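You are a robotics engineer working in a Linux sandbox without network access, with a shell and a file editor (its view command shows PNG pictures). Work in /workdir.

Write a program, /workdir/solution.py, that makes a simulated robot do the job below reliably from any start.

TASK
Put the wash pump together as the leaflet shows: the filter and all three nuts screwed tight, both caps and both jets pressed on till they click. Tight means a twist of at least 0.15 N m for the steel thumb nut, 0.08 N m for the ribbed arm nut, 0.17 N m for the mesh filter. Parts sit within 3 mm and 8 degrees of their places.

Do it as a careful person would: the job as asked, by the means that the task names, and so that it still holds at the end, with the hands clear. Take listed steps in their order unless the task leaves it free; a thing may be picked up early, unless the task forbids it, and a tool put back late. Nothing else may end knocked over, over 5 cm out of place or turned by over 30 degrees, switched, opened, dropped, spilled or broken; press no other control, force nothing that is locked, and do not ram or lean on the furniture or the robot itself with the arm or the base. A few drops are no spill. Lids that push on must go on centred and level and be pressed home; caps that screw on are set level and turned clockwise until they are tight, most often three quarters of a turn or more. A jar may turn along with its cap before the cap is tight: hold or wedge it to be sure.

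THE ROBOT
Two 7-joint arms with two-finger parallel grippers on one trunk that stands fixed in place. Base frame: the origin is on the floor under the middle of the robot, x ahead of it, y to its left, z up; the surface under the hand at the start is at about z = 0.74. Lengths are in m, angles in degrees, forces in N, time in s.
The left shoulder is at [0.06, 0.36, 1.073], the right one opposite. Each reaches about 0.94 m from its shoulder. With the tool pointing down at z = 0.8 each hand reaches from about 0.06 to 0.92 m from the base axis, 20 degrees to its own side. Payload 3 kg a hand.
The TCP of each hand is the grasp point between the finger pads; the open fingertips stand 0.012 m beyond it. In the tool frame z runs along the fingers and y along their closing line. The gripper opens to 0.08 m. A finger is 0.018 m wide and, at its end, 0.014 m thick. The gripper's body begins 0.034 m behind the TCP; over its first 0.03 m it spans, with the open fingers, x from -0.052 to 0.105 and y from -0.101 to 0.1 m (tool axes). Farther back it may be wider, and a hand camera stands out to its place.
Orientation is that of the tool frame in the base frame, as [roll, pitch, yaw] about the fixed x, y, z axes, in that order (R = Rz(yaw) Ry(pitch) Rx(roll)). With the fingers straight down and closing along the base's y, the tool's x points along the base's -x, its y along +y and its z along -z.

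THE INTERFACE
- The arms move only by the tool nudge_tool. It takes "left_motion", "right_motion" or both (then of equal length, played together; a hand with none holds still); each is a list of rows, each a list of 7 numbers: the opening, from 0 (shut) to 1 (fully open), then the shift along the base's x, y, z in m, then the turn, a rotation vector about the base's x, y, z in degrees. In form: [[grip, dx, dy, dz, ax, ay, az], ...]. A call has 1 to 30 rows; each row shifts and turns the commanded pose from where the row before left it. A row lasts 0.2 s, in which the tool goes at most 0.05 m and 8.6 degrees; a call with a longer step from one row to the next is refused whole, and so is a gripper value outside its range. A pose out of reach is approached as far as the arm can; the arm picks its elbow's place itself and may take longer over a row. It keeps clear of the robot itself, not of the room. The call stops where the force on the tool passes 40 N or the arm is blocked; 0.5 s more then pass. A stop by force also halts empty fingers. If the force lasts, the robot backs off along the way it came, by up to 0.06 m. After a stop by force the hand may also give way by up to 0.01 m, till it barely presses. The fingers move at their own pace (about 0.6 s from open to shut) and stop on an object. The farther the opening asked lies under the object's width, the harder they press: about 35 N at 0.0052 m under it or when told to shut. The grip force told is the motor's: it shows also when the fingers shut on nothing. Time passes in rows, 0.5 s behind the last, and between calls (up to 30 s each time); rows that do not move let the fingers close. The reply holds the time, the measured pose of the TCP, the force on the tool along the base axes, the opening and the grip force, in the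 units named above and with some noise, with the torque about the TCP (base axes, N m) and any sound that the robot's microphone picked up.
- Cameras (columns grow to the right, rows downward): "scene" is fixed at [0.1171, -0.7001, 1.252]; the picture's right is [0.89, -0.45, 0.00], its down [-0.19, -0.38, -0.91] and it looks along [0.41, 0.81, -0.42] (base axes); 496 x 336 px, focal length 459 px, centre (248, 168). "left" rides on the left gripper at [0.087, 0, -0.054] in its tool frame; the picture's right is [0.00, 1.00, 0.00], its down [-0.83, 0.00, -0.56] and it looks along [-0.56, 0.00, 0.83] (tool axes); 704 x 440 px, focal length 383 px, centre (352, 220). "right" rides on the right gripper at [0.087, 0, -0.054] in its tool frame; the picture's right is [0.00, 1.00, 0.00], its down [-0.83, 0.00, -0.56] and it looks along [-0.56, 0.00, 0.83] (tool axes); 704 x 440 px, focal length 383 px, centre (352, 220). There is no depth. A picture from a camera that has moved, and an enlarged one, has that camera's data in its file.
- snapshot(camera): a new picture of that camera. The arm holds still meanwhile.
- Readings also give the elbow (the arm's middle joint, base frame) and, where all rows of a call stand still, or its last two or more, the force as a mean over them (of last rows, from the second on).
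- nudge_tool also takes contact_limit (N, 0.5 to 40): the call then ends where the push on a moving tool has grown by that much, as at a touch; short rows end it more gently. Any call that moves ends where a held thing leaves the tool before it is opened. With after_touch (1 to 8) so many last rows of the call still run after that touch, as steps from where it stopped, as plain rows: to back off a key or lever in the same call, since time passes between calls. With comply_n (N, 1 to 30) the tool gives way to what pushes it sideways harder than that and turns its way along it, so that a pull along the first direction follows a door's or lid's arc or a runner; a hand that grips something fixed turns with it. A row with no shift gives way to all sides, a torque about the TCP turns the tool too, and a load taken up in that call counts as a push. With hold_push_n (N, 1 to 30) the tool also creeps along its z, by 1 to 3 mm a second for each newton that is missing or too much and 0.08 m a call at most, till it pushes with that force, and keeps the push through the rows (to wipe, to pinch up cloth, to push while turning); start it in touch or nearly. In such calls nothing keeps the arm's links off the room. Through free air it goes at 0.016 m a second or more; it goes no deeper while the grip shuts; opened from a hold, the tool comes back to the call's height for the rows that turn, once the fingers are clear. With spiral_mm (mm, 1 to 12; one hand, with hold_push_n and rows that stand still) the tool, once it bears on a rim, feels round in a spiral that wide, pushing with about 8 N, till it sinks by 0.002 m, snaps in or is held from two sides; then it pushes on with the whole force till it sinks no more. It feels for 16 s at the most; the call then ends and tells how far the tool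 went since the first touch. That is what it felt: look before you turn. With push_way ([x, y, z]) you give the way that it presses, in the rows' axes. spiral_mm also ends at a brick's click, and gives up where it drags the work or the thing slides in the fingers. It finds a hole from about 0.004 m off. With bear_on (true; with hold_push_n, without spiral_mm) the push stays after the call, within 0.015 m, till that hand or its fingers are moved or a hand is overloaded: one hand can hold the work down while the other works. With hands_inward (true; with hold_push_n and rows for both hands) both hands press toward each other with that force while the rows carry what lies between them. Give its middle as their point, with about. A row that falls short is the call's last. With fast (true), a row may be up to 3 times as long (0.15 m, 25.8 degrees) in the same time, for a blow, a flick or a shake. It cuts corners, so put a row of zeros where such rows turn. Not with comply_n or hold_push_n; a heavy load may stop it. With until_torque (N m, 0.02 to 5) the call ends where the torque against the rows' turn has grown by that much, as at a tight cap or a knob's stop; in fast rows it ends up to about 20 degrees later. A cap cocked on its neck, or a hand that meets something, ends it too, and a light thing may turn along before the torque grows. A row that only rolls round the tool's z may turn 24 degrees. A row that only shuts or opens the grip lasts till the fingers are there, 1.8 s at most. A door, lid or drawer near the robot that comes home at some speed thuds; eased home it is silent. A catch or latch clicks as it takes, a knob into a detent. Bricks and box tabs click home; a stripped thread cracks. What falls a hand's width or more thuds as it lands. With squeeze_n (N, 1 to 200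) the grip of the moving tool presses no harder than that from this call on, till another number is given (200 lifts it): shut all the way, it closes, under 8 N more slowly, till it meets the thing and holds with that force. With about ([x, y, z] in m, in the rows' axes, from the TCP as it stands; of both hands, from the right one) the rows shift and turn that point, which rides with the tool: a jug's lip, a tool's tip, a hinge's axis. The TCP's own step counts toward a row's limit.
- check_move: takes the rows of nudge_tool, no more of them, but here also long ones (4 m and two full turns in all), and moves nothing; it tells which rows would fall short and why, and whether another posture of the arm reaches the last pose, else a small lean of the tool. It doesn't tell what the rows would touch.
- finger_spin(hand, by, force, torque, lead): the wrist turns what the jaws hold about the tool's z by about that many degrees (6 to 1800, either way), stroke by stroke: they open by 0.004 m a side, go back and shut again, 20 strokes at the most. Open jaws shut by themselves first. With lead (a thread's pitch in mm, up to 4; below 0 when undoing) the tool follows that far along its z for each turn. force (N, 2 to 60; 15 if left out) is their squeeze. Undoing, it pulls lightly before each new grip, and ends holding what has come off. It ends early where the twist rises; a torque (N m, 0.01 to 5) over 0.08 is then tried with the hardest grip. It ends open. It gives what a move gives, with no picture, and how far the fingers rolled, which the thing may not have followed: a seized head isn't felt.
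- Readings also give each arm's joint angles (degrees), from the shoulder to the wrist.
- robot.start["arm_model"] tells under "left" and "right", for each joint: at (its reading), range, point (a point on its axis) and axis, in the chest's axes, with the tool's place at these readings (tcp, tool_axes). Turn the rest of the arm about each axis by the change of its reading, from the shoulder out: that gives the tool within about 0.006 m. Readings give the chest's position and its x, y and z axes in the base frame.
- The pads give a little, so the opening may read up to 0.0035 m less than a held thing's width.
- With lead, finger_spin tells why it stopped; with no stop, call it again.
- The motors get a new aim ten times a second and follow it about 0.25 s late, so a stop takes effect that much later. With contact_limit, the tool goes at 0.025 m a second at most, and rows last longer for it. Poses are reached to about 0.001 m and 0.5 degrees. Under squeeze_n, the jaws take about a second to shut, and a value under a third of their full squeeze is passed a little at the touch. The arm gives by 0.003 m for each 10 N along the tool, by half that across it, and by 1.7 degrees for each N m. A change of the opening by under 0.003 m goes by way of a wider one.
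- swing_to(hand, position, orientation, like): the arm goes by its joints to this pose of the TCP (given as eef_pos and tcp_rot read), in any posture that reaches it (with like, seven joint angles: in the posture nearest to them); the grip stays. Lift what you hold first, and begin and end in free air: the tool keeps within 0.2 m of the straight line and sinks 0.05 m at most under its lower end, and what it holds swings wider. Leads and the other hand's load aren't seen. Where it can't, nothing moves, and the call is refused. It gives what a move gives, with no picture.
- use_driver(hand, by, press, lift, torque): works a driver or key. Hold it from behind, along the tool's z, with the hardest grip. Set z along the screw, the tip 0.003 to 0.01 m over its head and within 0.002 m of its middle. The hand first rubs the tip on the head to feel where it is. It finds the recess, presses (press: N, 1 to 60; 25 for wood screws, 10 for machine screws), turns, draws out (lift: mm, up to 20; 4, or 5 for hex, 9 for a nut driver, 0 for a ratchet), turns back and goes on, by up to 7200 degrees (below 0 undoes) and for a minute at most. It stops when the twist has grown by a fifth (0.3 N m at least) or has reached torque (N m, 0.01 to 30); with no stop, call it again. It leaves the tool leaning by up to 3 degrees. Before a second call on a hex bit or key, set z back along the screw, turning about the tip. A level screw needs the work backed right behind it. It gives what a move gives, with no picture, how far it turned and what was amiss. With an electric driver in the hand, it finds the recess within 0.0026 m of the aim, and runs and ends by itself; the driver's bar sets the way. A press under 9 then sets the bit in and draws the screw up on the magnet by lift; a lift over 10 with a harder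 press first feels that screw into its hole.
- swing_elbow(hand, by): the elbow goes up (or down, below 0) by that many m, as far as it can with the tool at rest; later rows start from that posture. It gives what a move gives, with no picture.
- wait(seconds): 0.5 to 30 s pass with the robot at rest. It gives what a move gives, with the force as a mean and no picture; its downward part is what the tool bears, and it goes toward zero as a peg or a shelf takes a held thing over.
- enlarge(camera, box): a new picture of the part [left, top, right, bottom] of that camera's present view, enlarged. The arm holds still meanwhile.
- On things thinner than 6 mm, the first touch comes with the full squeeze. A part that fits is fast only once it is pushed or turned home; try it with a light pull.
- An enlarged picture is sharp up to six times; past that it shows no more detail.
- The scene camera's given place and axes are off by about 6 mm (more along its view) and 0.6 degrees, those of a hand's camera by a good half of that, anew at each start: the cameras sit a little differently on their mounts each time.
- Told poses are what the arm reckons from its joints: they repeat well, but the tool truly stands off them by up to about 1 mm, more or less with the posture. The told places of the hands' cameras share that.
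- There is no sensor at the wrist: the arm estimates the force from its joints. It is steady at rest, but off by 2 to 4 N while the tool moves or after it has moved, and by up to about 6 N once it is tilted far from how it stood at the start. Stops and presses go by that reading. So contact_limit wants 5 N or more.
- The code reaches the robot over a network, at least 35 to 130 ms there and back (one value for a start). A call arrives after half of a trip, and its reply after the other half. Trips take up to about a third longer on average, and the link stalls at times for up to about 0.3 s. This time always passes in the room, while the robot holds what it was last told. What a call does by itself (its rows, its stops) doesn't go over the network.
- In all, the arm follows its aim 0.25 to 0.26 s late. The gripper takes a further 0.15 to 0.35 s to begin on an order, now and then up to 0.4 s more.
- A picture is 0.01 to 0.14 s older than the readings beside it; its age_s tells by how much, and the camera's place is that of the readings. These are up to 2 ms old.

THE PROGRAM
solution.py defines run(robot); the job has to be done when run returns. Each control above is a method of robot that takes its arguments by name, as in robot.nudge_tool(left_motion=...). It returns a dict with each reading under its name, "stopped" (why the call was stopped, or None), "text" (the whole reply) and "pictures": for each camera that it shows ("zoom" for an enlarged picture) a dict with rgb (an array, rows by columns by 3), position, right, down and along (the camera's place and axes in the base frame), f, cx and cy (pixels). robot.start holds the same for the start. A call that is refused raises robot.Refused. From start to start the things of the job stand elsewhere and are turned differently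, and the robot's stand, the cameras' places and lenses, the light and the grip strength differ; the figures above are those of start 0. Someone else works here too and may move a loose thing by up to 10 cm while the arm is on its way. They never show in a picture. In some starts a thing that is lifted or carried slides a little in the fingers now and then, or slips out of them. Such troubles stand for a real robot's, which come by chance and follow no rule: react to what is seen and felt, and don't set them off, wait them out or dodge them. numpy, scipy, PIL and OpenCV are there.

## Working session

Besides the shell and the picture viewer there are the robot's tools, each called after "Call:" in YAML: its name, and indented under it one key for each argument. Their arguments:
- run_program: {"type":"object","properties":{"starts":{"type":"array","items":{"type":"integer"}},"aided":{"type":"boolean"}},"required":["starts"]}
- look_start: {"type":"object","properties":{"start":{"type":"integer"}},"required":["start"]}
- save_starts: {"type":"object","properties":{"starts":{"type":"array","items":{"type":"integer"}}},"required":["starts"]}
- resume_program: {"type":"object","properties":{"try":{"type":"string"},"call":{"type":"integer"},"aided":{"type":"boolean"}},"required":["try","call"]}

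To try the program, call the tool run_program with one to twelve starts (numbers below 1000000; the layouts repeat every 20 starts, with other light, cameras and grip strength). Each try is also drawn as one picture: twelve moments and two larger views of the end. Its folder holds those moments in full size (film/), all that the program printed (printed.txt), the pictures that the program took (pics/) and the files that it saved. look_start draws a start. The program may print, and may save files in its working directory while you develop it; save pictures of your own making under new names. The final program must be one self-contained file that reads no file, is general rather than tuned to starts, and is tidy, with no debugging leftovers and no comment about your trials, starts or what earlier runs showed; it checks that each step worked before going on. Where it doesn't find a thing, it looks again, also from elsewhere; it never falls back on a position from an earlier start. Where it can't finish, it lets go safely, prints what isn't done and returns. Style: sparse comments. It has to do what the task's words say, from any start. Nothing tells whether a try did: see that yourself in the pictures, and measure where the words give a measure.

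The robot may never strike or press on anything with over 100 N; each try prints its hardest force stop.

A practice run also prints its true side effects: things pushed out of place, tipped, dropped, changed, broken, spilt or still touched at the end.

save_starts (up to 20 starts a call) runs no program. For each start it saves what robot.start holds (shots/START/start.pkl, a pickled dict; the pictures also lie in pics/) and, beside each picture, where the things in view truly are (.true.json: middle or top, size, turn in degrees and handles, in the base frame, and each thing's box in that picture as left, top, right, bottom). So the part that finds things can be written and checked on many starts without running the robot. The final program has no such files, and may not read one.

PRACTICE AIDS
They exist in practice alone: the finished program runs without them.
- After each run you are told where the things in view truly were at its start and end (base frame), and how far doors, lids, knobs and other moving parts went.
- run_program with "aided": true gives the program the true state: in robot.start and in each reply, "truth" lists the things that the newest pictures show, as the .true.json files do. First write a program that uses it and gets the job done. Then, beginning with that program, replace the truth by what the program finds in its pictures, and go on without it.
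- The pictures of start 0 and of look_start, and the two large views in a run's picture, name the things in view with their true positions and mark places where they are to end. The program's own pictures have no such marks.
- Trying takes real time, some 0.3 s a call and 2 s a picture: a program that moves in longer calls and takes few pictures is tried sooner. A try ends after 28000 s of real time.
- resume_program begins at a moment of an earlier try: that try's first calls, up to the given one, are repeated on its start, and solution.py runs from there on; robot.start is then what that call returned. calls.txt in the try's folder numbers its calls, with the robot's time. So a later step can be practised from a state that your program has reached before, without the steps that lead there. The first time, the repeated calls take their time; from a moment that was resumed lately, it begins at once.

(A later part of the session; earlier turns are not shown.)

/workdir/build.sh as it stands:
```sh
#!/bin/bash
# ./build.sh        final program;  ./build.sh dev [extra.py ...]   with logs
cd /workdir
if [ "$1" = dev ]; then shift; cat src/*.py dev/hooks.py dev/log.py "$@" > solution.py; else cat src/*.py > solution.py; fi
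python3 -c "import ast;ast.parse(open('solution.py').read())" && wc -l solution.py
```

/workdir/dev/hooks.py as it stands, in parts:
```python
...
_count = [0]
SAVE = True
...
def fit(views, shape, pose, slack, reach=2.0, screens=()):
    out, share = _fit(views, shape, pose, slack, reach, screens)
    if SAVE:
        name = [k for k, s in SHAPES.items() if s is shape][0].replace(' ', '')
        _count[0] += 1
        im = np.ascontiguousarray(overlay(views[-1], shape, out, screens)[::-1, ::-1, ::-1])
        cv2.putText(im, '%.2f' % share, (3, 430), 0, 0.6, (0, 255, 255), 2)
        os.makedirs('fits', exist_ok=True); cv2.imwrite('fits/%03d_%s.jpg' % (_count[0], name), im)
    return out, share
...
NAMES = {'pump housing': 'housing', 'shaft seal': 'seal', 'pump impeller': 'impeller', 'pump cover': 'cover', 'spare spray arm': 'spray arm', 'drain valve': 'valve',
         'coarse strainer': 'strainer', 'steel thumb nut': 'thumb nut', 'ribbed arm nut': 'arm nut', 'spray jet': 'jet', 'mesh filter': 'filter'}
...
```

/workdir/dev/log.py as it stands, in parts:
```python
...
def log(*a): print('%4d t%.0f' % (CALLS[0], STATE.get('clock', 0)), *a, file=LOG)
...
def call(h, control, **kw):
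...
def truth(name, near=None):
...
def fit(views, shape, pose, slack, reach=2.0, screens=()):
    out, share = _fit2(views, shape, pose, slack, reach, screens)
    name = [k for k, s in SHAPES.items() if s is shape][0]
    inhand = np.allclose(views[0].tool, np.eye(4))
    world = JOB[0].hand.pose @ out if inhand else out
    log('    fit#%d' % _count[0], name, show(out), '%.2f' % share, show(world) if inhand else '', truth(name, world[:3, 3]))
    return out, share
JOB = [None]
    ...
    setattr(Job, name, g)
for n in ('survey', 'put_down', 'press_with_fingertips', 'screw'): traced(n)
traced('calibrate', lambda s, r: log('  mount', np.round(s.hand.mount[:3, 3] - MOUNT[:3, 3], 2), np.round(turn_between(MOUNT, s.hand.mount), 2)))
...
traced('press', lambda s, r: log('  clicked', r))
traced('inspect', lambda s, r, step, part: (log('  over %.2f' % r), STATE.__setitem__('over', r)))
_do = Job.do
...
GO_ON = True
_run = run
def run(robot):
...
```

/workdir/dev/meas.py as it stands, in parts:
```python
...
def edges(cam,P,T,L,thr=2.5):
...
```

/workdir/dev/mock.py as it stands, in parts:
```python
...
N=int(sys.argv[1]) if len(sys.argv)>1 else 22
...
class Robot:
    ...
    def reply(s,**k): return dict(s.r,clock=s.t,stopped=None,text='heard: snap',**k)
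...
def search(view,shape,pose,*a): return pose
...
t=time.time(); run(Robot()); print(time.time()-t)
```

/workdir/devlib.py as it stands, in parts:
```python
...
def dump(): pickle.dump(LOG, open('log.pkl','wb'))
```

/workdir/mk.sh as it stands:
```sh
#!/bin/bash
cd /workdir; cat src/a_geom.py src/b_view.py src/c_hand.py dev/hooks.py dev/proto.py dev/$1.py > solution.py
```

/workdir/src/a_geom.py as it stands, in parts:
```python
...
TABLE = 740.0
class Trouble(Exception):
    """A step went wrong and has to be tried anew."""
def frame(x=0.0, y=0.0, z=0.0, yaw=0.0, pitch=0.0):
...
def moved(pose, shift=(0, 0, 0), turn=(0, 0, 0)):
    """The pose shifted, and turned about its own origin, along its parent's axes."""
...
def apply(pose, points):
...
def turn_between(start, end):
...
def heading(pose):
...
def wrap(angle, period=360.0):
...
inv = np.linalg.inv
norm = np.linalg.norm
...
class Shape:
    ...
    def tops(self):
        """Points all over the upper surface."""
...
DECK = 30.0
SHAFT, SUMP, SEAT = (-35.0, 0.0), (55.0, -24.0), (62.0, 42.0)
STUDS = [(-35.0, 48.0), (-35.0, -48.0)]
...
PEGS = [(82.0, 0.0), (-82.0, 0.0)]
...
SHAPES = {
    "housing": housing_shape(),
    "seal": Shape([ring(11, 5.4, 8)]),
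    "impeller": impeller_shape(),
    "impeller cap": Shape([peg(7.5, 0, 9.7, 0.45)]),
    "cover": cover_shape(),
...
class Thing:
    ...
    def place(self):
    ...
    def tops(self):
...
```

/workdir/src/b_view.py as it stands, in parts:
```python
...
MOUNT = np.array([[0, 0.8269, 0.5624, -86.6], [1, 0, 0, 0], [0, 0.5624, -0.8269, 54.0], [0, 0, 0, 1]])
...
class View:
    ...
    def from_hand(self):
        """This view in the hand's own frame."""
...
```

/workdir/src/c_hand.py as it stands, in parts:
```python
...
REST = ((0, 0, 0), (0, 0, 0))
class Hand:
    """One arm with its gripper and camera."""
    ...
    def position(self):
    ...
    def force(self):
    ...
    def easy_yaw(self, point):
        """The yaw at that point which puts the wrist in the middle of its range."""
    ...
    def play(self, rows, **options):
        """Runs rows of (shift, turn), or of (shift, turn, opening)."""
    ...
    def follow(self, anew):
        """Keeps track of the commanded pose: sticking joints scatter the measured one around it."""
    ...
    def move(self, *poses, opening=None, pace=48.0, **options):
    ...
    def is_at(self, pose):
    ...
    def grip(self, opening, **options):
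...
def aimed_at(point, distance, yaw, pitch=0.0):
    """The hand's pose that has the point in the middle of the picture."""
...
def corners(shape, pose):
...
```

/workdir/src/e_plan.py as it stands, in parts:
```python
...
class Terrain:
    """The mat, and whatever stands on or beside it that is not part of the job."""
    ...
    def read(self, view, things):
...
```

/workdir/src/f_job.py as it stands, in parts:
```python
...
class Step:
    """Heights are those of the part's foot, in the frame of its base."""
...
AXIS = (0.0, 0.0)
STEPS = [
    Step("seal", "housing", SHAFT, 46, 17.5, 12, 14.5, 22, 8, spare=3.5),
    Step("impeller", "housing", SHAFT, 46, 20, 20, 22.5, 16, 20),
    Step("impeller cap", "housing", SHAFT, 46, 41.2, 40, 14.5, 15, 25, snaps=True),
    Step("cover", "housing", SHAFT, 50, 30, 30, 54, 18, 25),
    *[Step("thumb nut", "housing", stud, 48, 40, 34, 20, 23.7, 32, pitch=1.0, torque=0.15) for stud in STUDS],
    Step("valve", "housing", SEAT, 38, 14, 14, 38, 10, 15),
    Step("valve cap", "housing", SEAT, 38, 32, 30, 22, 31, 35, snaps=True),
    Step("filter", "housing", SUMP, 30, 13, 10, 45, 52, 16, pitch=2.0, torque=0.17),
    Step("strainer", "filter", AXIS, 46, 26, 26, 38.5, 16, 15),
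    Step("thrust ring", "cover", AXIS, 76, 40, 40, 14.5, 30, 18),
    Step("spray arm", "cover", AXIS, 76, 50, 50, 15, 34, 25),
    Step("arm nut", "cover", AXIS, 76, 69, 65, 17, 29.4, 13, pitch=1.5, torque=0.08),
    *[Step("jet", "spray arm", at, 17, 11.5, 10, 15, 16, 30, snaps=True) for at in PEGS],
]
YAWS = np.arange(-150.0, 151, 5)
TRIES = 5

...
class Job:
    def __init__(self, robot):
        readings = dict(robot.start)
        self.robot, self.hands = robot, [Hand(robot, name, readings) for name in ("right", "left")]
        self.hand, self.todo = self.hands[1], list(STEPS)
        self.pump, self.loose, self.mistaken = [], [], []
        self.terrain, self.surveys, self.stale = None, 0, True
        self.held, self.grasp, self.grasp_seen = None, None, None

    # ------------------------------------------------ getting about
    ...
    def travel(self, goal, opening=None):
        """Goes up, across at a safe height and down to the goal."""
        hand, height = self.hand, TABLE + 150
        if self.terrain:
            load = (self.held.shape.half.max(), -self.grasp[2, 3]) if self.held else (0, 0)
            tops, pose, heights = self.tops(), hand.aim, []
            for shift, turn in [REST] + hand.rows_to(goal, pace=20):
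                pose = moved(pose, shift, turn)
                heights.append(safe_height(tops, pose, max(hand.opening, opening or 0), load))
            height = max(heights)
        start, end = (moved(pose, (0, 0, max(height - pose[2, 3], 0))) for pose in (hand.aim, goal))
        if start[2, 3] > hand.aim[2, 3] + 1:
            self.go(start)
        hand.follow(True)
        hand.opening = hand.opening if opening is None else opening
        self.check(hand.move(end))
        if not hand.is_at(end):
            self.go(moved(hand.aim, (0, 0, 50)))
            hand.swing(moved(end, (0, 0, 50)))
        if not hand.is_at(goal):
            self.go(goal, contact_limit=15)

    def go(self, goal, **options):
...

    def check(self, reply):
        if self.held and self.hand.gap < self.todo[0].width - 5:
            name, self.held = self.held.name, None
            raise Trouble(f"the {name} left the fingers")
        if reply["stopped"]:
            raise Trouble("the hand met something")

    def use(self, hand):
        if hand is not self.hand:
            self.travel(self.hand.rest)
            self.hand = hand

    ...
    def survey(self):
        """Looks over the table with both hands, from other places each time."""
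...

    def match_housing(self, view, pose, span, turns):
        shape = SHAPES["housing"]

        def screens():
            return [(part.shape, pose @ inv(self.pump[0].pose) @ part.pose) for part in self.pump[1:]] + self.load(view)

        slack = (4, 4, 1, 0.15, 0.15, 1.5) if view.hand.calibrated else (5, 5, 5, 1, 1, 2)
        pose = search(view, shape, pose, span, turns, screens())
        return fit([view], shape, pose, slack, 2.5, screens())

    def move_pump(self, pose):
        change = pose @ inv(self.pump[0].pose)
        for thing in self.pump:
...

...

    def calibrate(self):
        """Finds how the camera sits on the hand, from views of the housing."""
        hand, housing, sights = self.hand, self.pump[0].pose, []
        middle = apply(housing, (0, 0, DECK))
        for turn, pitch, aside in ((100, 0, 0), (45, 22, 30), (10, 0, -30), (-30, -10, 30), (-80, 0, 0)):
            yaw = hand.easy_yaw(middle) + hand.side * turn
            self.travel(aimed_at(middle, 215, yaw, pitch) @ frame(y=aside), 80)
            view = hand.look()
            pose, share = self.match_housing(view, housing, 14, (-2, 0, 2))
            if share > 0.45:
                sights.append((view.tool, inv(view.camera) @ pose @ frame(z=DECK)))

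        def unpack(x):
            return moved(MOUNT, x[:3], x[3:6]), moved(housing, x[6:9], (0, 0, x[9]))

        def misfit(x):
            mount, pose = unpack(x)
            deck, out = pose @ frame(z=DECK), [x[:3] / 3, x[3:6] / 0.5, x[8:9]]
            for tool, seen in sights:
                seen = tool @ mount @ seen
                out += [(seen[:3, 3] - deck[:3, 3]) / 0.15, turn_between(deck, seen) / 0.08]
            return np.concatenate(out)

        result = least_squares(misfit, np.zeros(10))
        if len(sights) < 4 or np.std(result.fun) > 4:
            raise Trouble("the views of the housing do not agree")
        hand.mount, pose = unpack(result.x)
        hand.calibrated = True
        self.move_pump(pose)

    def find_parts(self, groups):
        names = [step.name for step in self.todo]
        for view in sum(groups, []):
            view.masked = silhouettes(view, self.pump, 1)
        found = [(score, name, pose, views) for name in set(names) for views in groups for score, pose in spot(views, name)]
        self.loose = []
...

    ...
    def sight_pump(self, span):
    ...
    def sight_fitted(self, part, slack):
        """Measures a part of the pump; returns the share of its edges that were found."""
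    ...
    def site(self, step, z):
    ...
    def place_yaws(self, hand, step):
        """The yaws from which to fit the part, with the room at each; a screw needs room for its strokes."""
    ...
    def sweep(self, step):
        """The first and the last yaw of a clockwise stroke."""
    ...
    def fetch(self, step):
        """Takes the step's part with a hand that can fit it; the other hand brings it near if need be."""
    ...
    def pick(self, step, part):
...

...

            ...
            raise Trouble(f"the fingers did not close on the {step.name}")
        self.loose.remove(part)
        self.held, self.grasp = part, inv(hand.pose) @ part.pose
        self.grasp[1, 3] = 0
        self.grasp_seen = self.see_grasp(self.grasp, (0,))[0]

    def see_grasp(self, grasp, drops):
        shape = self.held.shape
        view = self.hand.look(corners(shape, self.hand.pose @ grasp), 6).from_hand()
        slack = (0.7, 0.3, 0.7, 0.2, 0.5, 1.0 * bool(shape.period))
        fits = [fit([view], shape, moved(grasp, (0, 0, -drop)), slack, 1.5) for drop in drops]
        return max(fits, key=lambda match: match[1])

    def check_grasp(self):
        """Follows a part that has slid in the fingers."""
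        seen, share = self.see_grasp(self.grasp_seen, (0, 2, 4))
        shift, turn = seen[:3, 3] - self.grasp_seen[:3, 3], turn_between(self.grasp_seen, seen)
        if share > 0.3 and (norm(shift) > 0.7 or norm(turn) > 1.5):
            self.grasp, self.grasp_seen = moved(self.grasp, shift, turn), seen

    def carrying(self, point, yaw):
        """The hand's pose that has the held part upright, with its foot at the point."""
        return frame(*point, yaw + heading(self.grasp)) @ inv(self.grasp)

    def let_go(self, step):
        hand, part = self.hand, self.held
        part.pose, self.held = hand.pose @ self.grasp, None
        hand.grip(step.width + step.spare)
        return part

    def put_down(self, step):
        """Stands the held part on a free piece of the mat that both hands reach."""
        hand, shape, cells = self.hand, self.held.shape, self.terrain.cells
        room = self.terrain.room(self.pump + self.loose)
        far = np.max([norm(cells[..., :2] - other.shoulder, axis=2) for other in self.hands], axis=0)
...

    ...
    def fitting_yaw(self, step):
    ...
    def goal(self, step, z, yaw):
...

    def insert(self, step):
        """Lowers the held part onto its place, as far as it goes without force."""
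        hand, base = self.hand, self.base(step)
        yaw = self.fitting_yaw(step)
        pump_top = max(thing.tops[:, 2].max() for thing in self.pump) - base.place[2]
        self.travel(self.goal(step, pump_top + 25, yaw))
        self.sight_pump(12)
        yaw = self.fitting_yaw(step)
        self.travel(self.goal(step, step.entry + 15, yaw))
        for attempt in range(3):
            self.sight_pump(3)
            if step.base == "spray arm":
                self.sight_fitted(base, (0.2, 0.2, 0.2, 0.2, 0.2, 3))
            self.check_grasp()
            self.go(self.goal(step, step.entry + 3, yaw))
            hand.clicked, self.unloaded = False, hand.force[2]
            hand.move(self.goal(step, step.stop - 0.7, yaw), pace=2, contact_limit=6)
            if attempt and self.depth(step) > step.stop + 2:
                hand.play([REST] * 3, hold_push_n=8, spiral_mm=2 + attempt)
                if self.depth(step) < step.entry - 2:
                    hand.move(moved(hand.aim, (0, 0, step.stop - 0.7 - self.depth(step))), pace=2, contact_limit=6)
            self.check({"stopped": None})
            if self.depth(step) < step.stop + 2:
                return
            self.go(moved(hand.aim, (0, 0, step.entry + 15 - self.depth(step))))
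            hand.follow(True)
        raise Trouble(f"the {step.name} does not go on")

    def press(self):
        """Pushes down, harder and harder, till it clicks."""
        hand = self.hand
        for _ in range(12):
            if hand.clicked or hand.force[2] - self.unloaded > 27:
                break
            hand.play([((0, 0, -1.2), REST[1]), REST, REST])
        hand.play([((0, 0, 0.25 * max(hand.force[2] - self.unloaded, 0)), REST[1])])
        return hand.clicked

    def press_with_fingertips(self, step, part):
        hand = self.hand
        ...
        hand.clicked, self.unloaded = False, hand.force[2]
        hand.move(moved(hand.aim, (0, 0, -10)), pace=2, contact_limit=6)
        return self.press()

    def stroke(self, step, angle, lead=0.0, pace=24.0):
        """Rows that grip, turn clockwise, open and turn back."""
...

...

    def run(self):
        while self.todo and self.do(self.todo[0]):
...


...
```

View /tmp/m.png

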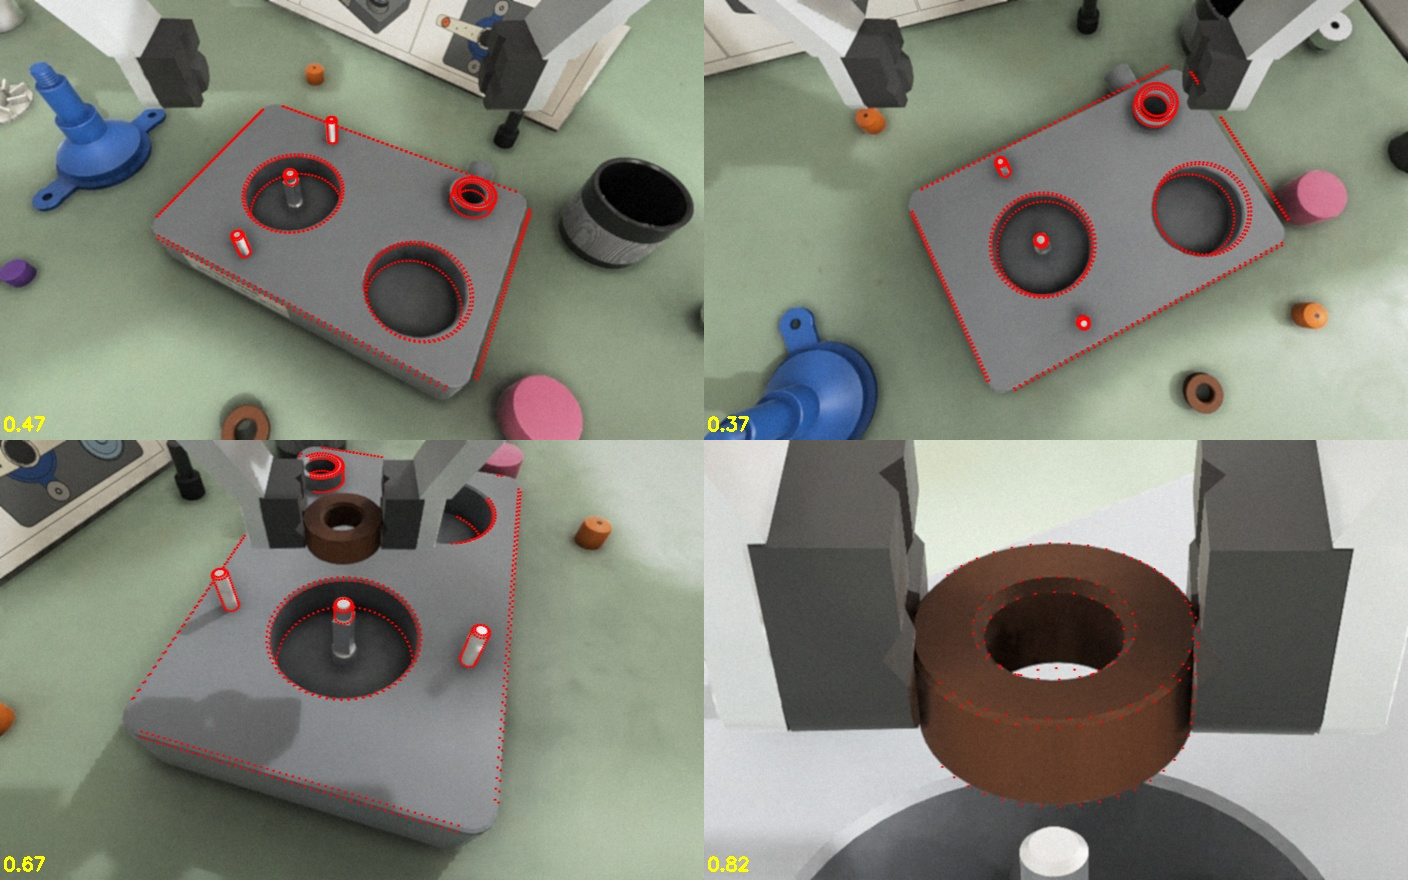

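```bash
cd /workdir && grep -B4 "  over " runs/023_start2/log.txt | grep "fit#" | awk '{k=$4$5; if(k!=p)print; p=k}' | cut -c1-150 | awk '!s[$4 $5 $NF $(NF-4)]++' | awk '{n=$4; if(c[n]++<2)print}' | head -40; df -h /workdir | tail -1; du -sh runs; grep -B3 "something has" runs/023_start2/log.txt | grep "fit#\|nudge" | cut -c1-140
```

```text
  60 t88     fit#25 seal (628.21 104.23 750.39 | -0.31 -0.19 55.2) 0.83  TRUE(626 105 752 yaw -80 tilt 0)
  60 t88     fit#26 seal (628.23 104.22 750.41 | -0.38 -0.27 55.2) 0.78  TRUE(626 105 752 yaw -80 tilt 0)
  83 t112     fit#39 impeller (627.84 104.85 759.11 | -0.43 -0.51 88.4) 0.70  TRUE(626 105 760 yaw -90 tilt 0)
  83 t112     fit#40 impeller (627.81 104.86 759.15 | -0.42 -0.53 88.5) 0.70  TRUE(626 105 760 yaw -90 tilt 0)
 150 t190     fit#76 cover (629.61 103.49 768.34 | -0.38 0.03 88.3) 0.70  TRUE(628 105 770 yaw 90 tilt 0)
 150 t190     fit#77 cover (629.51 103.63 768.53 | 0.25 0.51 88.1) 0.67  TRUE(628 105 770 yaw 90 tilt 0)
 190 t245     fit#95 thumb nut (676.76 105.05 770.70 | -0.07 -0.10 65.6) 0.13  TRUE(675 106 780 yaw 13 tilt 0)
 310 t525     fit#137 valve (668.98 6.44 752.60 | -0.37 0.53 -57.4) 0.70  TRUE(668 9 754 yaw 90 tilt 0)
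 310 t525     fit#138 valve (669.03 6.35 754.20 | -0.14 0.20 -57.4) 0.29  TRUE(668 9 754 yaw 90 tilt 0)
 363 t588     fit#165 filter (602.13 15.53 751.73 | -0.02 0.12 -58.5) 0.66  TRUE(602 15 751 yaw 1 tilt 0)
 363 t588     fit#166 filter (602.12 15.53 751.75 | -0.01 0.12 -58.5) 0.66  TRUE(602 15 751 yaw 1 tilt 0)
 403 t652     fit#189 strainer (603.77 15.25 775.76 | 0.27 0.08 15.1) 0.60  TRUE(602 16 776 yaw -32 tilt 0)
 403 t652     fit#190 strainer (603.76 15.29 775.80 | 0.30 0.08 15.1) 0.59  TRUE(602 16 776 yaw -32 tilt 0)
 431 t683     fit#207 thrust ring (642.77 99.00 809.22 | -0.20 0.24 -46.9) 0.87  TRUE(642 101 810 yaw 28 tilt 0)
 461 t715     fit#225 spray arm (643.17 100.00 818.94 | -0.04 0.27 78.6) 0.85  TRUE(642 102 820 yaw -100 tilt 0)
/dev/vda        252G  2.2G   79G   3% /
700M	runs
  84 t114     l nudge 5  (512.50 226.40 854.90 | 0.04 0.22 -36.3) gap 27.0/0 [0.7, -0.3, 0.8] [-0.04, 0.05, 0.08]  
  85 t114     fit#43 impeller cap (512.42 229.47 738.34 | 0.01 -0.01 -0.0) 0.79  TRUE(511 230 740 yaw 108 tilt 0)
 151 t192     l nudge 8  (388.10 -74.60 878.40 | -0.03 -0.20 -97.4) gap 35.4/0 [-0.3, -1.5, 1.2] [0.21, 0.07, 0.08]  
 152 t193     l nudge 1 {'contact_limit': 15} (388.50 -74.70 858.50 | -0.03 -0.20 -97.9) gap 35.4/0 [1.8, -2.7, 1.8] [0.15, 0.24, 0.15]  
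 153 t193     fit#80 thumb nut (390.09 -76.03 739.26 | 0.00 0.00 0.0) 0.78  TRUE(390 -74 740 yaw -52 tilt 0)
 462 t717     l nudge 7  (569.50 -150.50 878.60 | -0.00 -0.10 -90.0) gap 41.3/0 [1.4, -0.1, 1.6] [0.03, 0.25, -0.02]  
 463 t718     l nudge 1 {'contact_limit': 15} (569.70 -149.90 857.80 | -0.10 -0.10 -90.0) gap 41.3/0 [1.6, -1.3, 3.4] [0.12, 0.08, 0.1]  
 464 t718     fit#229 arm nut (571.90 -152.14 737.71 | 0.03 -0.02 -0.0) 0.72  TRUE(572 -150 740 yaw 36 tilt 0)
```

```bash
cd /workdir && sed -n '/insert thumb/,/ok   thumb/p' runs/023_start2/log.txt | grep "fit#.*\(thumb\|housing\)\|  over\|squeeze_n" | awk '/fit#/{k=$1 $4; if(k==p)next; p=k} /squeeze_n/{n++; if(n%6)next} {print}' | cut -c1-175 | head -50; grep -h "squeeze\|   \|open" runs/016_start0/printed.txt 2>/dev/null | tail -32 | cut -c1-60,95-220 | head -34
```

```text
 179 t234     fit#89 housing (627.19 72.39 738.90 | -0.05 -0.16 -91.9) 0.71  TRUE(627 70 740 yaw -90 tilt 0)
 182 t237     fit#90 housing (627.27 72.68 738.93 | 0.02 -0.24 -91.8) 0.69  TRUE(627 70 740 yaw -90 tilt 0)
 183 t237     fit#91 thumb nut (2.16 1.15 -21.52 | -0.17 -0.67 97.9) 0.79 (678.26 108.52 800.98 | 0.16 -0.89 125.6) TRUE(676 107 803 yaw 73 tilt 1)
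 189 t245     fit#94 housing (627.87 71.27 738.86 | -0.15 -0.10 -91.5) 0.74  TRUE(627 71 740 yaw -90 tilt 0)
 190 t245     fit#95 thumb nut (676.76 105.05 770.70 | -0.07 -0.10 65.6) 0.13  TRUE(675 106 780 yaw 13 tilt 0)
 190 t245   over 5.35
 198 t273     l nudge 12 {'squeeze_n': 32} (676.30 105.10 797.20 | -0.22 -0.04 37.7) gap 30.0/0 [1.1, -0.3, -0.2] [-0.04, 0.08, 0.22]  
 204 t295     l nudge 12 {'squeeze_n': 32} (676.80 104.80 795.60 | -0.20 0.10 37.8) gap 29.9/0 [2.2, -1.9, 1.7] [0.29, 0.36, -0.02]  
 210 t317     l nudge 12 {'squeeze_n': 32} (676.50 104.90 795.40 | -0.20 0.10 37.8) gap 29.9/0 [0.4, -1.4, -0.2] [0.03, 0.1, 0.07]  
 216 t340     l nudge 12 {'squeeze_n': 32} (676.50 104.90 795.70 | -0.00 -0.00 37.6) gap 29.9/0 [0.6, -2.4, 1.4] [0.11, 0.2, 0.09]  
 220 t349     fit#99 housing (628.02 72.63 738.66 | 0.08 -0.22 -91.8) 0.67  TRUE(628 70 740 yaw -90 tilt 0)
 221 t349     fit#100 thumb nut (677.11 106.13 772.76 | 0.03 -0.59 65.3) 0.75  TRUE(676 105 774 yaw 89 tilt 0)
 221 t349   over 0.18
 236 t379     fit#108 housing (628.08 70.19 740.23 | -0.03 0.02 -90.2) 0.73  TRUE(628 70 740 yaw -90 tilt 0)
 239 t381     fit#109 housing (627.80 70.28 740.18 | 0.10 0.19 -90.2) 0.75  TRUE(628 70 740 yaw -90 tilt 0)
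 240 t381     fit#110 thumb nut (0.84 -0.07 -19.63 | -0.28 -0.75 85.8) 0.72 (578.69 104.88 802.78 | -0.27 0.95 -62.1) TRUE(580 105 803 yaw 132 tilt 0)
 246 t389     fit#113 housing (627.71 70.83 740.77 | 0.11 0.17 -90.0) 0.73  TRUE(628 70 740 yaw -90 tilt 0)
 247 t389     fit#114 thumb nut (579.76 106.04 775.97 | -0.16 0.01 -127.1) 0.14  TRUE(580 105 780 yaw 69 tilt 0)
 247 t389   over 5.42
 253 t407     r nudge 10 {'squeeze_n': 32} (580.00 106.50 799.60 | -0.20 -0.24 -148.0) gap 30.2/0 [-1.3, -0.4, -1.7] [-0.18, -0.07, 0.17]  
 259 t427     r nudge 10 {'squeeze_n': 32} (580.10 105.90 798.10 | 0.13 -0.39 -147.8) gap 29.3/0 [0.8, -1.3, -0.4] [-0.08, 0.23, 0.08]  
 265 t446     r nudge 10 {'squeeze_n': 32} (580.00 105.80 797.60 | -0.14 0.03 -148.0) gap 30.2/0 [-0.6, -3.5, -2.1] [0.19, 0.01, 0.09]  
 271 t466     r nudge 10 {'squeeze_n': 32} (579.70 106.20 798.20 | 0.13 -0.39 -147.9) gap 30.2/0 [-0.9, -0.6, -0.8] [-0.03, -0.01, 0.27]  
 277 t486     r nudge 10 {'squeeze_n': 32} (580.00 106.60 798.30 | 0.24 -0.20 -147.9) gap 30.2/0 [-0.4, -1.7, -0.3] [0.01, 0.03, 0.15]  
 280 t490     fit#118 housing (626.48 70.40 740.60 | 0.22 -0.06 -90.3) 0.75  TRUE(626 70 740 yaw -90 tilt 0)
 281 t490     fit#119 thumb nut (578.53 105.63 774.50 | -0.19 0.40 -127.3) 0.79  TRUE(579 106 774 yaw -168 tilt 0)
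 281 t490   over -0.10
squeeze 8 0.005+-0.015 -0.085+-0.009
   t344.5 (547.30 91.90 798.00 | 0.04 -0.09 23.9) gap 23.4 g, -0.03] stop= [] -0.018+-0.015 [(-86.0, 0.74), (-26.0, 0.774)]
   t350.8 (547.10 91.80 798.00 | 0.10 0.01 8.0) gap 23.7 gf -0.02] stop= [] -0.028+-0.011 [(-86.0, 0.74), (-26.0, 0.774)]
   t356.5 (547.30 91.80 798.00 | 0.10 -0.01 -8.0) gap 23.1 g4, -0.04] stop= [] -0.030+-0.024 [(-86.0, 0.74), (-26.0, 0.774)]
   t362.3 (546.50 92.20 797.90 | 0.13 0.05 -23.9) gap 23.7 g9, -0.01] stop= [] -0.073+-0.015 [(-86.0, 0.74), (-27.0, 0.774)]
  open -0.128+-0.013 [(-86.0, 0.74), (-27.0, 0.774)]
squeeze 12 -0.048+-0.040 -0.045+-0.009
   t387.5 (546.90 91.90 798.10 | 0.09 0.04 24.0) gap 23.3 gf 0.12] stop= [] 0.035+-0.021 [(-86.0, 0.74), (-27.0, 0.774)]
   t393.7 (546.70 91.90 798.10 | 0.08 0.11 8.2) gap 23.4 gf , 0.06] stop= [] 0.058+-0.019 [(-86.0, 0.74), (-28.0, 0.774)]
   t399.5 (547.20 91.90 798.20 | 0.11 0.09 -7.9) gap 23.1 gf, -0.1] stop= [] -0.037+-0.008 [(-86.0, 0.74), (-27.0, 0.774)]
   t405.4 (546.30 92.40 798.20 | 0.17 0.14 -23.8) gap 23.4 g.18, -0.01] stop= [] -0.010+-0.014 [(-86.0, 0.74), (-29.0, 0.774)]
  open -0.062+-0.008 [(-86.0, 0.74), (-29.0, 0.774)]
squeeze 16 -0.045+-0.015 -0.003+-0.008
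   t430.1 (546.60 91.90 798.40 | -0.00 -0.00 23.9) gap 23.3 .08, -0.04] stop= [] -0.070+-0.019 [(-86.0, 0.74), (-29.0, 0.774)]
   t435.9 (546.30 92.00 798.30 | 0.09 0.11 7.9) gap 23.1 gf , 0.07] stop= [] -0.005+-0.032 [(-86.0, 0.74), (-31.0, 0.774)]
   t441.7 (546.70 92.10 798.40 | -0.01 -0.10 -8.1) gap 23.3 0.01, -0.03] stop= [] -0.065+-0.011 [(-86.0, 0.74), (-31.0, 0.774)]
   t447.5 (546.70 92.30 798.40 | 0.09 -0.04 -23.9) gap 23.1 .11, -0.03] stop= [] -0.053+-0.018 [(-86.0, 0.74), (-32.0, 0.774)]
  open -0.090+-0.032 [(-86.0, 0.74), (-32.0, 0.774)]
squeeze 22 -0.035+-0.018 0.025+-0.005
   t471.9 (547.10 91.80 798.00 | 0.04 -0.09 24.1) gap 23.3 g, 0.06] stop= [] -0.043+-0.030 [(-86.0, 0.74), (-37.0, 0.774)]
   t477.8 (547.00 91.90 798.00 | 0.11 -0.09 7.9) gap 22.7 gf06, 0.0] stop= [] -0.040+-0.041 [(-86.0, 0.74)]
   t483.6 (547.20 92.00 798.00 | 0.09 -0.11 -8.0) gap 23.3 g2, 0.1] stop= [] -0.015+-0.043 [(-86.0, 0.74), (-38.0, 0.774)]
   t489.4 (547.30 91.90 798.10 | 0.09 -0.04 -23.9) gap 22.7 0.02, 0.18] stop= [] 0.005+-0.030 [(-86.0, 0.74), (-38.0, 0.774)]
  open 0.015+-0.011 [(-86.0, 0.74), (-38.0, 0.774)]
squeeze 200 -0.043+-0.028 -0.062+-0.045
   t514.1 (546.90 91.70 798.40 | 0.13 -0.05 24.5) gap 22.6 g7, 0.21] stop= [] 0.030+-0.066 [(-86.0, 0.74), (-47.0, 0.774)]
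   t519.9 (547.00 91.90 798.40 | -0.14 0.28 8.1) gap 23.0 gf -0.02] stop= [] -0.012+-0.071 [(-86.0, 0.74), (-47.0, 0.774)]
   t525.6 (546.70 92.00 798.40 | -0.20 0.03 -7.5) gap 22.7 g11, 0.26] stop= [] 0.065+-0.056 [(-86.0, 0.74), (-48.0, 0.774)]
   t531.5 (547.00 92.00 798.40 | 0.04 0.09 -23.8) gap 22.9 g7, 0.12] stop= [] 0.005+-0.038 [(-86.0, 0.74), (-48.0, 0.774)]
  open -0.065+-0.022 [(-86.0, 0.74), (-48.0, 0.774)]
```

```bash
cd /workdir && export OPENBLAS_NUM_THREADS=1 && python3 - <<'E'
p='src/a_geom.py'; s=open(p).read()
s+='''

class Assembly:
    """Things that are fitted together, as one shape in the frame of the first."""

    def __init__(self, things):
        self.parts = [(thing.shape, inv(things[0].pose) @ thing.pose) for thing in things]

    def edges_from(self, eye):
        found = [(shape.edges_from(apply(inv(pose), eye)), pose) for shape, pose in self.parts]
        return np.vstack([np.hstack([apply(pose, edges[:, :3]), edges[:, 3:] @ pose[:3, :3].T]) for edges, pose in found])

    def hides(self, points, eye):
        return np.any([shape.hides(apply(inv(pose), points), apply(inv(pose), eye)) for shape, pose in self.parts], axis=0)
'''
open(p,'w').write(s)

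p='src/f_job.py'; s=open(p).read()
def rep(a,b,n=1):
    global s
    assert s.count(a)>=1,a
    s=s.replace(a,b) if n==0 else s.replace(a,b,n)
def between(a,b,new):
    global s
    i=s.index(a); j=s.index(b,i); s=s[:i]+new+s[j:]
between('STEPS = [','YAWS =','''STEPS = [
    Step("seal", "housing", SHAFT, 46, 18.3, 12, 13.3, 22, 15, spare=3.5),
    Step("impeller", "housing", SHAFT, 46, 20, 20, 22.5, 16, 25),
    Step("impeller cap", "housing", SHAFT, 46, 41.2, 40, 14, 15, 25, snaps=True),
    Step("cover", "housing", SHAFT, 50, 30, 30, 54, 18, 30),
    *[Step("thumb nut", "housing", stud, 48, 40, 34, 20, 23.7, 35, pitch=1.0, torque=0.15) for stud in STUDS],
    Step("valve", "housing", SEAT, 38, 14, 14, 38, 10, 20),
    Step("valve cap", "housing", SEAT, 38, 32, 30, 22, 31, 35, snaps=True),
    Step("filter", "housing", SUMP, 30, 13, 10, 45, 52, 16, pitch=3.0, torque=0.17),
    Step("strainer", "filter", AXIS, 46, 26, 26, 38.5, 16, 25),
    Step("thrust ring", "cover", AXIS, 76, 40, 40, 13.5, 30, 25),
    Step("spray arm", "cover", AXIS, 76, 50, 50, 14, 34, 30),
    Step("arm nut", "cover", AXIS, 76, 72, 65, 16, 29.4, 15, pitch=1.5, torque=0.08),
    *[Step("jet", "spray arm", at, 17, 11.5, 10, 14.5, 16, 35, snaps=True) for at in PEGS],
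]
''')
rep('TRIES = 5','TRIES = 7')
rep('''        self.terrain, self.surveys, self.stale = None, 0, True
        self.held, self.grasp, self.grasp_seen = None, None, None
''','''        self.terrain, self.surveys, self.stale, self.fresh = None, 0, True, False
        self.held, self.grasp, self.grasp_seen, self.placed = None, None, None, None
        self.unloaded = 0.0
''')
rep('''        if self.terrain:
            load =''','''        if hand.is_at(moved(goal, (0, 0, hand.position[2] - goal[2, 3]))):
            height = goal[2, 3]
        elif self.terrain:
            load =''')
between('    def check(self, reply):','    def use(','''    def check(self, reply=None):
        step = self.todo[0]
        if self.held and self.hand.gap < step.width - 5:
            self.let_go(step)
            raise Trouble(f"the {step.name} left the fingers")
        if reply and reply["stopped"]:
            raise Trouble("the hand met something")

''')
between('    def match_housing(','    def move_pump(','''    def match_housing(self, view, pose, span, turns):
        shape, screens = Assembly(self.pump) if self.pump else SHAPES["housing"], self.load(view)
        pose = search(view, shape, pose, span, turns, screens)
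        if not view.hand.calibrated:
            pose = fit([view], shape, pose, (6, 6, 6, 0.5, 0.5, 2), 6.0, screens)[0]
        return fit([view], shape, pose, (3, 3, 1.5, 0.3, 0.3, 1.5), 2.5, screens)

''')
between('    def calibrate(self):','    def find_parts(','''    def calibrate(self):
        """Finds how the camera sits on the hand, from views of the housing."""
        hand, housing, views = self.hand, self.pump[0].pose, []
        middle = apply(housing, (0, 0, DECK))
        for turn, pitch, aside in ((100, 0, 0), (55, 22, 30), (20, 0, -30), (-15, -10, 30), (-50, 12, -30), (-85, 0, 0)):
            yaw = hand.easy_yaw(middle) + hand.side * turn
            self.travel(aimed_at(middle, 215, yaw, pitch) @ frame(y=aside), 80)
            views.append(hand.look())

        def unpack(x):
            return moved(MOUNT, x[:3], x[3:6]), moved(housing, x[6:9], (0, 0, x[9]))

        def misfit(x):
            mount, pose = unpack(x)
            deck, out = pose @ frame(z=DECK), [x[:3] / 3, x[3:6] / 0.4, x[8:9] + housing[2, 3] - TABLE]
            for tool, seen in sights:
                seen = tool @ mount @ seen
                out += [(seen[:3, 3] - deck[:3, 3]) / 0.25, turn_between(deck, seen) / 0.1]
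            return np.concatenate(out)

        for span in (14, 3, 2):
            matches = [(view, *self.match_housing(view, housing, span, (-2, 0, 2))) for view in views]
            best = max(share for _, _, share in matches)
            sights = [(view.tool, inv(view.camera) @ pose @ frame(z=DECK))
                      for view, pose, share in matches if share > max(0.4, 0.75 * best)]
            result = least_squares(misfit, np.zeros(10), loss="soft_l1")
            hand.mount, housing = unpack(result.x)
        if len(sights) < 5 or np.std(result.fun) > 2:
            hand.mount = MOUNT
            raise Trouble("the views of the housing do not agree")
        hand.calibrated = True
        self.move_pump(housing)

''')
rep('names = [step.name for step in self.todo]','names = [step.name for step in self.todo[bool(self.placed):]]')
between('        self.loose.remove(part)\n        self.held','    def carrying(','''        self.loose.remove(part)
        self.take_hold(part)

    def take_hold(self, part):
        """Notes how the part sits in the fingers, which have centred it between them."""
        self.held, self.grasp = part, inv(self.hand.pose) @ part.pose
        self.grasp[1, 3] = 0
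        self.grasp_seen = self.see_grasp(self.grasp, (0,))[0]
        self.grasp[1, 3] = self.grasp_seen[1, 3]

    def see_grasp(self, grasp, drops):
        shape = self.held.shape
        view = self.hand.look(corners(shape, self.hand.pose @ grasp), 6).from_hand()
        slack = (0.03, 0.5, 1.0, 0.1, 0.3, 1.0 * bool(shape.period))
        fits = [fit([view], shape, moved(grasp, (0, 0, -drop)), slack, 1.5) for drop in drops]
        return max(fits, key=lambda match: match[1])

    def check_grasp(self):
        """Follows a part that has slid in the fingers."""
        seen, share = self.see_grasp(self.grasp_seen, (0, 2, 4, -2))
        shift, turn = seen[:3, 3] - self.grasp_seen[:3, 3], turn_between(self.grasp_seen, seen)
        if share > 0.3 and (norm(shift) > 0.7 or norm(turn) > 1.5):
            self.grasp, self.grasp_seen = moved(self.grasp, shift, turn), seen

''')
between('    def let_go(','    def put_down(','''    def let_go(self, step):
        hand, part = self.hand, self.held
        part.pose, self.held = hand.pose @ self.grasp, None
        hand.grip(step.width + step.spare)
        if norm(part.place[:2] - self.site(step, 0)[:2]) < 8:
            self.placed = part
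            self.pump.append(part)
        return part

''')
between('    def insert(self','    def press(self','''    def insert(self, step):
        """Lowers the held part onto its place, as far as it goes without force."""
        hand, base = self.hand, self.base(step)
        yaw = self.fitting_yaw(step)
        pump_top = max(thing.tops[:, 2].max() for thing in self.pump) - base.place[2]
        self.travel(self.goal(step, pump_top + 25, yaw))
        self.sight_pump(12)
        yaw = self.fitting_yaw(step)
        self.travel(self.goal(step, step.entry + 15, yaw))
        for attempt in range(3):
            self.sight_pump(3)
            if step.base == "spray arm":
                self.sight_fitted(base, (0.1, 0.1, 0.1, 0.1, 0.1, 3))
            self.check_grasp()
            self.go(self.goal(step, step.entry + 3, yaw))
            hand.clicked, self.unloaded = False, hand.force[2]
            hand.move(self.goal(step, step.stop - 0.7, yaw), pace=2, contact_limit=6)
            if not self.is_in(step) and (attempt or step.pitch):
                hand.play([REST] * 3, hold_push_n=8, spiral_mm=2 + attempt)
                self.lift(step.stop - 0.7 - self.depth(step), 2)
            if self.is_in(step):
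                return
            depth = self.depth(step)
            if self.lift(step.entry + 3 - depth, 3)["stopped"] and self.depth(step) < step.entry:
                self.lift(depth - self.depth(step), 2)
                return
            self.go(moved(hand.aim, (0, 0, step.entry + 15 - self.depth(step))))
            hand.follow(True)
        raise Trouble(f"the {step.name} does not go on")

    def is_in(self, step):
        self.check()
        return self.hand.clicked or self.depth(step) < step.stop + 1.8

    def lift(self, by, pace):
        """Moves up or down till the hand feels resistance."""
        return self.hand.move(moved(self.hand.aim, (0, 0, by)), pace=pace, contact_limit=6)

''')
rep("        hand.move(moved(hand.aim, (0, 0, -10)), pace=2, contact_limit=6)\n","        self.lift(-10, 2)\n")
between('    def stroke(self','    def run(self)','''    def stroke(self, step, angle, lead):
        """Rows that grip and turn clockwise, and rows that open and turn back."""
        count, sink = int(np.ceil(angle / 24)), ((0, 0, -lead / 2), REST[1])
        return ([(*REST, 0)] + [(REST[0], (0, 0, -angle / count))] * count + [sink],
                [(*REST, step.width + step.spare)] + [(REST[0], (0, 0, angle / count))] * count + [sink])

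    def screw(self, step, over):
        """Turns the part down, and on till the fingers slip on it: their squeeze limits the twist."""
        hand = self.hand
        first, last = self.sweep(step)
        angle = first - last
        lead = step.pitch * angle / 360
        self.travel(frame(*self.site(step, step.home + over + step.hold), first), step.width + step.spare)
        for k in range(int(over / lead) + 2):
            turn, back = self.stroke(step, angle, np.clip(over - k * lead - 3, 0, lead))
            self.check(hand.play(turn + back, squeeze_n=step.squeeze))
        return True

    def inspect(self, step):
        """Looks at the placed part from above; returns how far it stands over its home."""
        hand, part = self.hand, self.placed
        point = self.site(step, step.home + part.shape.height + 50)
        yaw = hand.yaw if norm(hand.position[:2] - point[:2]) < 8 else self.sweep(step)[0]
        self.travel(frame(*point, yaw), step.width + step.spare)
        self.sight_pump(3)
        view = hand.look(corners(part.shape, frame(*self.site(step, step.stop), heading(part.pose))), 14)
        screens = [thing for thing in self.pump if thing is not part]
        slack, best = (0.3, 0.3, 2, 0.5, 0.5, 2 * bool(part.shape.period)), (None, 0.0)
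        for z in np.arange(step.home, step.entry + 2, 2.0):
            match = fit([view], part.shape, frame(*self.site(step, z), heading(part.pose)), slack, 1.5, screens)
            best = max(best, match, key=lambda match: match[1])
            if best[1] > 0.5 and z > step.stop:
                break
        if best[1] < 0.35:
            self.pump.remove(part)
            self.placed = None
            raise Trouble(f"the {step.name} is not on the pump")
        over = (inv(self.base(step).pose) @ best[0])[2, 3] - step.home
        part.pose = frame(*self.site(step, step.home + over * (over > 1)), heading(best[0]))
        return over

    def set_on(self, step):
        hand = self.hand
        self.insert(step)
        if step.snaps:
            self.press()
        if step.pitch:
            first, last = self.sweep(step)
            point = (hand.aim @ self.grasp)[:3, 3]
            hand.move(*(self.carrying(point, yaw) for yaw in np.linspace(first, last, 7)[1:]))
        self.let_go(step)

    def take_back(self, step):
        part = self.placed
        yaws, _, merits = self.place_yaws(self.hand, step)
        self.travel(frame(*part.place + [0, 0, step.hold], yaws[merits.argmax()]), step.width + step.spare)
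        self.hand.grip(0, squeeze_n=step.squeeze)
        self.pump.remove(part)
        self.placed = None
        self.take_hold(part)
        self.check()

    def finish(self, step):
        """Checks the placed part, and brings it home if it is not there yet."""
        tight = not step.pitch
        for _ in range(5):
            over = self.inspect(step)
            if over > step.stop - step.home + 2.5 or over > 1.5 and not (step.snaps or step.pitch):
                self.take_back(step)
                self.set_on(step)
            elif step.snaps and not self.hand.clicked:
                self.press_with_fingertips(step, self.placed)
            elif not tight or step.pitch and over > 0.8:
                tight = self.screw(step, max(over, 0))
            else:
                return
        raise Trouble(f"the {step.name} does not go home")

    def do(self, step):
        self.placed = None
        for _ in range(TRIES):
            try:
                if self.held:
                    self.put_down(step)
                self.fresh, hand = self.stale, self.hand
                if self.stale:
                    self.survey()
                if self.placed:
                    self.use(hand)
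                else:
                    self.fetch(step)
                    self.set_on(step)
                self.finish(step)
                return True
            except (Trouble, self.robot.Refused) as trouble:
                print(f"{step.name}: {trouble}")
                self.stale = True
        return False

''')
open(p,'w').write(s)

p='dev/hooks.py'; s=open(p).read()
rep("name = [k for k, s in SHAPES.items() if s is shape][0].replace(' ', '')","name = ([k for k, s in SHAPES.items() if s is shape] + ['housing'])[0].replace(' ', '')")
open(p,'w').write(s)
p='dev/log.py'; s=open(p).read()
rep("name = [k for k, s in SHAPES.items() if s is shape][0]","name = ([k for k, s in SHAPES.items() if s is shape] + ['housing'])[0]")
rep("lambda s, r, step, part: (","lambda s, r, step: (")
rep("log('    fit#%d' % _count[0], name,","log('    fit#%d v%d' % (_count[0], getattr(views[0], 'n', 0)), name,")
rep("'press_with_fingertips', 'screw')","'press_with_fingertips', 'screw', 'take_back')")
rep("_run = run","""_look = Hand.look
def look(h, *a, **k):
    v = _look(h, *a, **k); v.n = STATE['views'] = STATE.get('views', 0) + 1
    if SAVE:
        os.makedirs('views', exist_ok=True); s = JOB[0]
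        pickle.dump(dict(hand=h.name, tool=v.tool, gap=v.gap, mount=h.mount, png=cv2.imencode('.png', v.rgb, [cv2.IMWRITE_PNG_COMPRESSION, 1])[1], f=v.f, cx=v.centre[0] + .5, cy=v.centre[1] + .5, truth=STATE.get('truth'),
            pump=[(t.name, t.pose) for t in s.pump], loose=[(t.name, t.pose) for t in s.loose], held=s.held and (s.held.name, s.grasp)), open('views/%d.pkl' % v.n, 'wb'))
    return v
Hand.look = look
_changed = Terrain.changed
def changed(t, view, things, near):
    r = _changed(t, view, things, near)
    if r:
        log('  changed v%d' % view.n); pickle.dump(t.__dict__, open('views/%d_terrain.pkl' % view.n, 'wb'))
    return r
Terrain.changed = changed
START = int(os.getcwd().split('start')[-1]) if 'start' in os.getcwd() else -1
_run = run""")
open(p,'w').write(s)
E
cat > dev/e1.py <<'E'

# experiment: thread pitch and strip torque
if START in (0, 4):
    STEPS[:] = [s for s in STEPS if s.name in ('seal', 'cover', 'filter', 'thrust ring', 'spray arm', 'arm nut')]
    _screw = Job.screw
    def screw(s, step, over):
        h = s.hand; first, last = s.sweep(step); a = min(first - last, 96)
        def tr():
            h.call('snapshot', camera=h.name); return '%s | housing %s arm %s' % (truth(step.name), truth('housing'), truth('spray arm')[-18:] if step.name == 'arm nut' else '')
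        def yaw(n): return [t['yaw'] for t in STATE['truth'] if NAMES.get(t['name'], t['name']) == n][0]
        s.travel(frame(*s.site(step, step.home + min(over, 4) + step.hold), first), step.width + step.spare)
        log('EXP start', tr()); turn, back = s.stroke(step, a, 0)
        for k in range(30):
            y = yaw(step.name); h.play(turn + back, squeeze_n=6); log('EXP', k, tr())
            if abs(wrap(yaw(step.name) - y + a)) > 25: break
        for sq in (6, 9, 12, 16, 20, 26, 35):
            for th in (0.12, 0.2):
                h.grip(0, squeeze_n=sq); t0 = h.readings[h.name + '_ft_torque'][2]
                r = h.play([(REST[0], (0, 0, -8))] * 6, until_torque=th); 
                log('EXP squeeze', sq, 'th', th, 'stop' if r['stopped'] else '-', 'turned %.0f' % (first - h.yaw), 'dT %.2f' % (h.readings[h.name + '_ft_torque'][2] - t0), 'gf', r[h.name + '_grip_force'], re.findall('heard.*', r['text']))
                h.grip(step.width + step.spare); h.move(frame(*h.aim[:3, 3], first)); log('EXP     ', tr())
        return True
    Job.screw = screw
E
./build.sh dev dev/e1.py && python3 dev/mock.py 22 | tail -5
```

```text
1477 solution.py
  File "<string>", line 865, in travel
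  File "<string>", line 878, in check
IndexError: list index out of range

2.7744028568267822
```

```bash
cd /workdir && export OPENBLAS_NUM_THREADS=1 && python3 - <<'E'
p='src/f_job.py'; s=open(p).read()
s=s.replace('''        step = self.todo[0]
        if self.held and self.hand.gap < step.width - 5:
            self.let_go(step)
            raise Trouble(f"the {step.name} left the fingers")
''','''        if self.held and self.hand.gap < self.todo[0].width - 5:
            self.let_go(self.todo[0])
            raise Trouble("it left the fingers")
''')
open(p,'w').write(s)
E
./build.sh dev dev/e1.py && python3 dev/mock.py 22 | tail -3
```

```text
1476 solution.py
ok   jet l over 0.0 call 424 t414 real 3
The pump is put together.
2.7933714389801025
```

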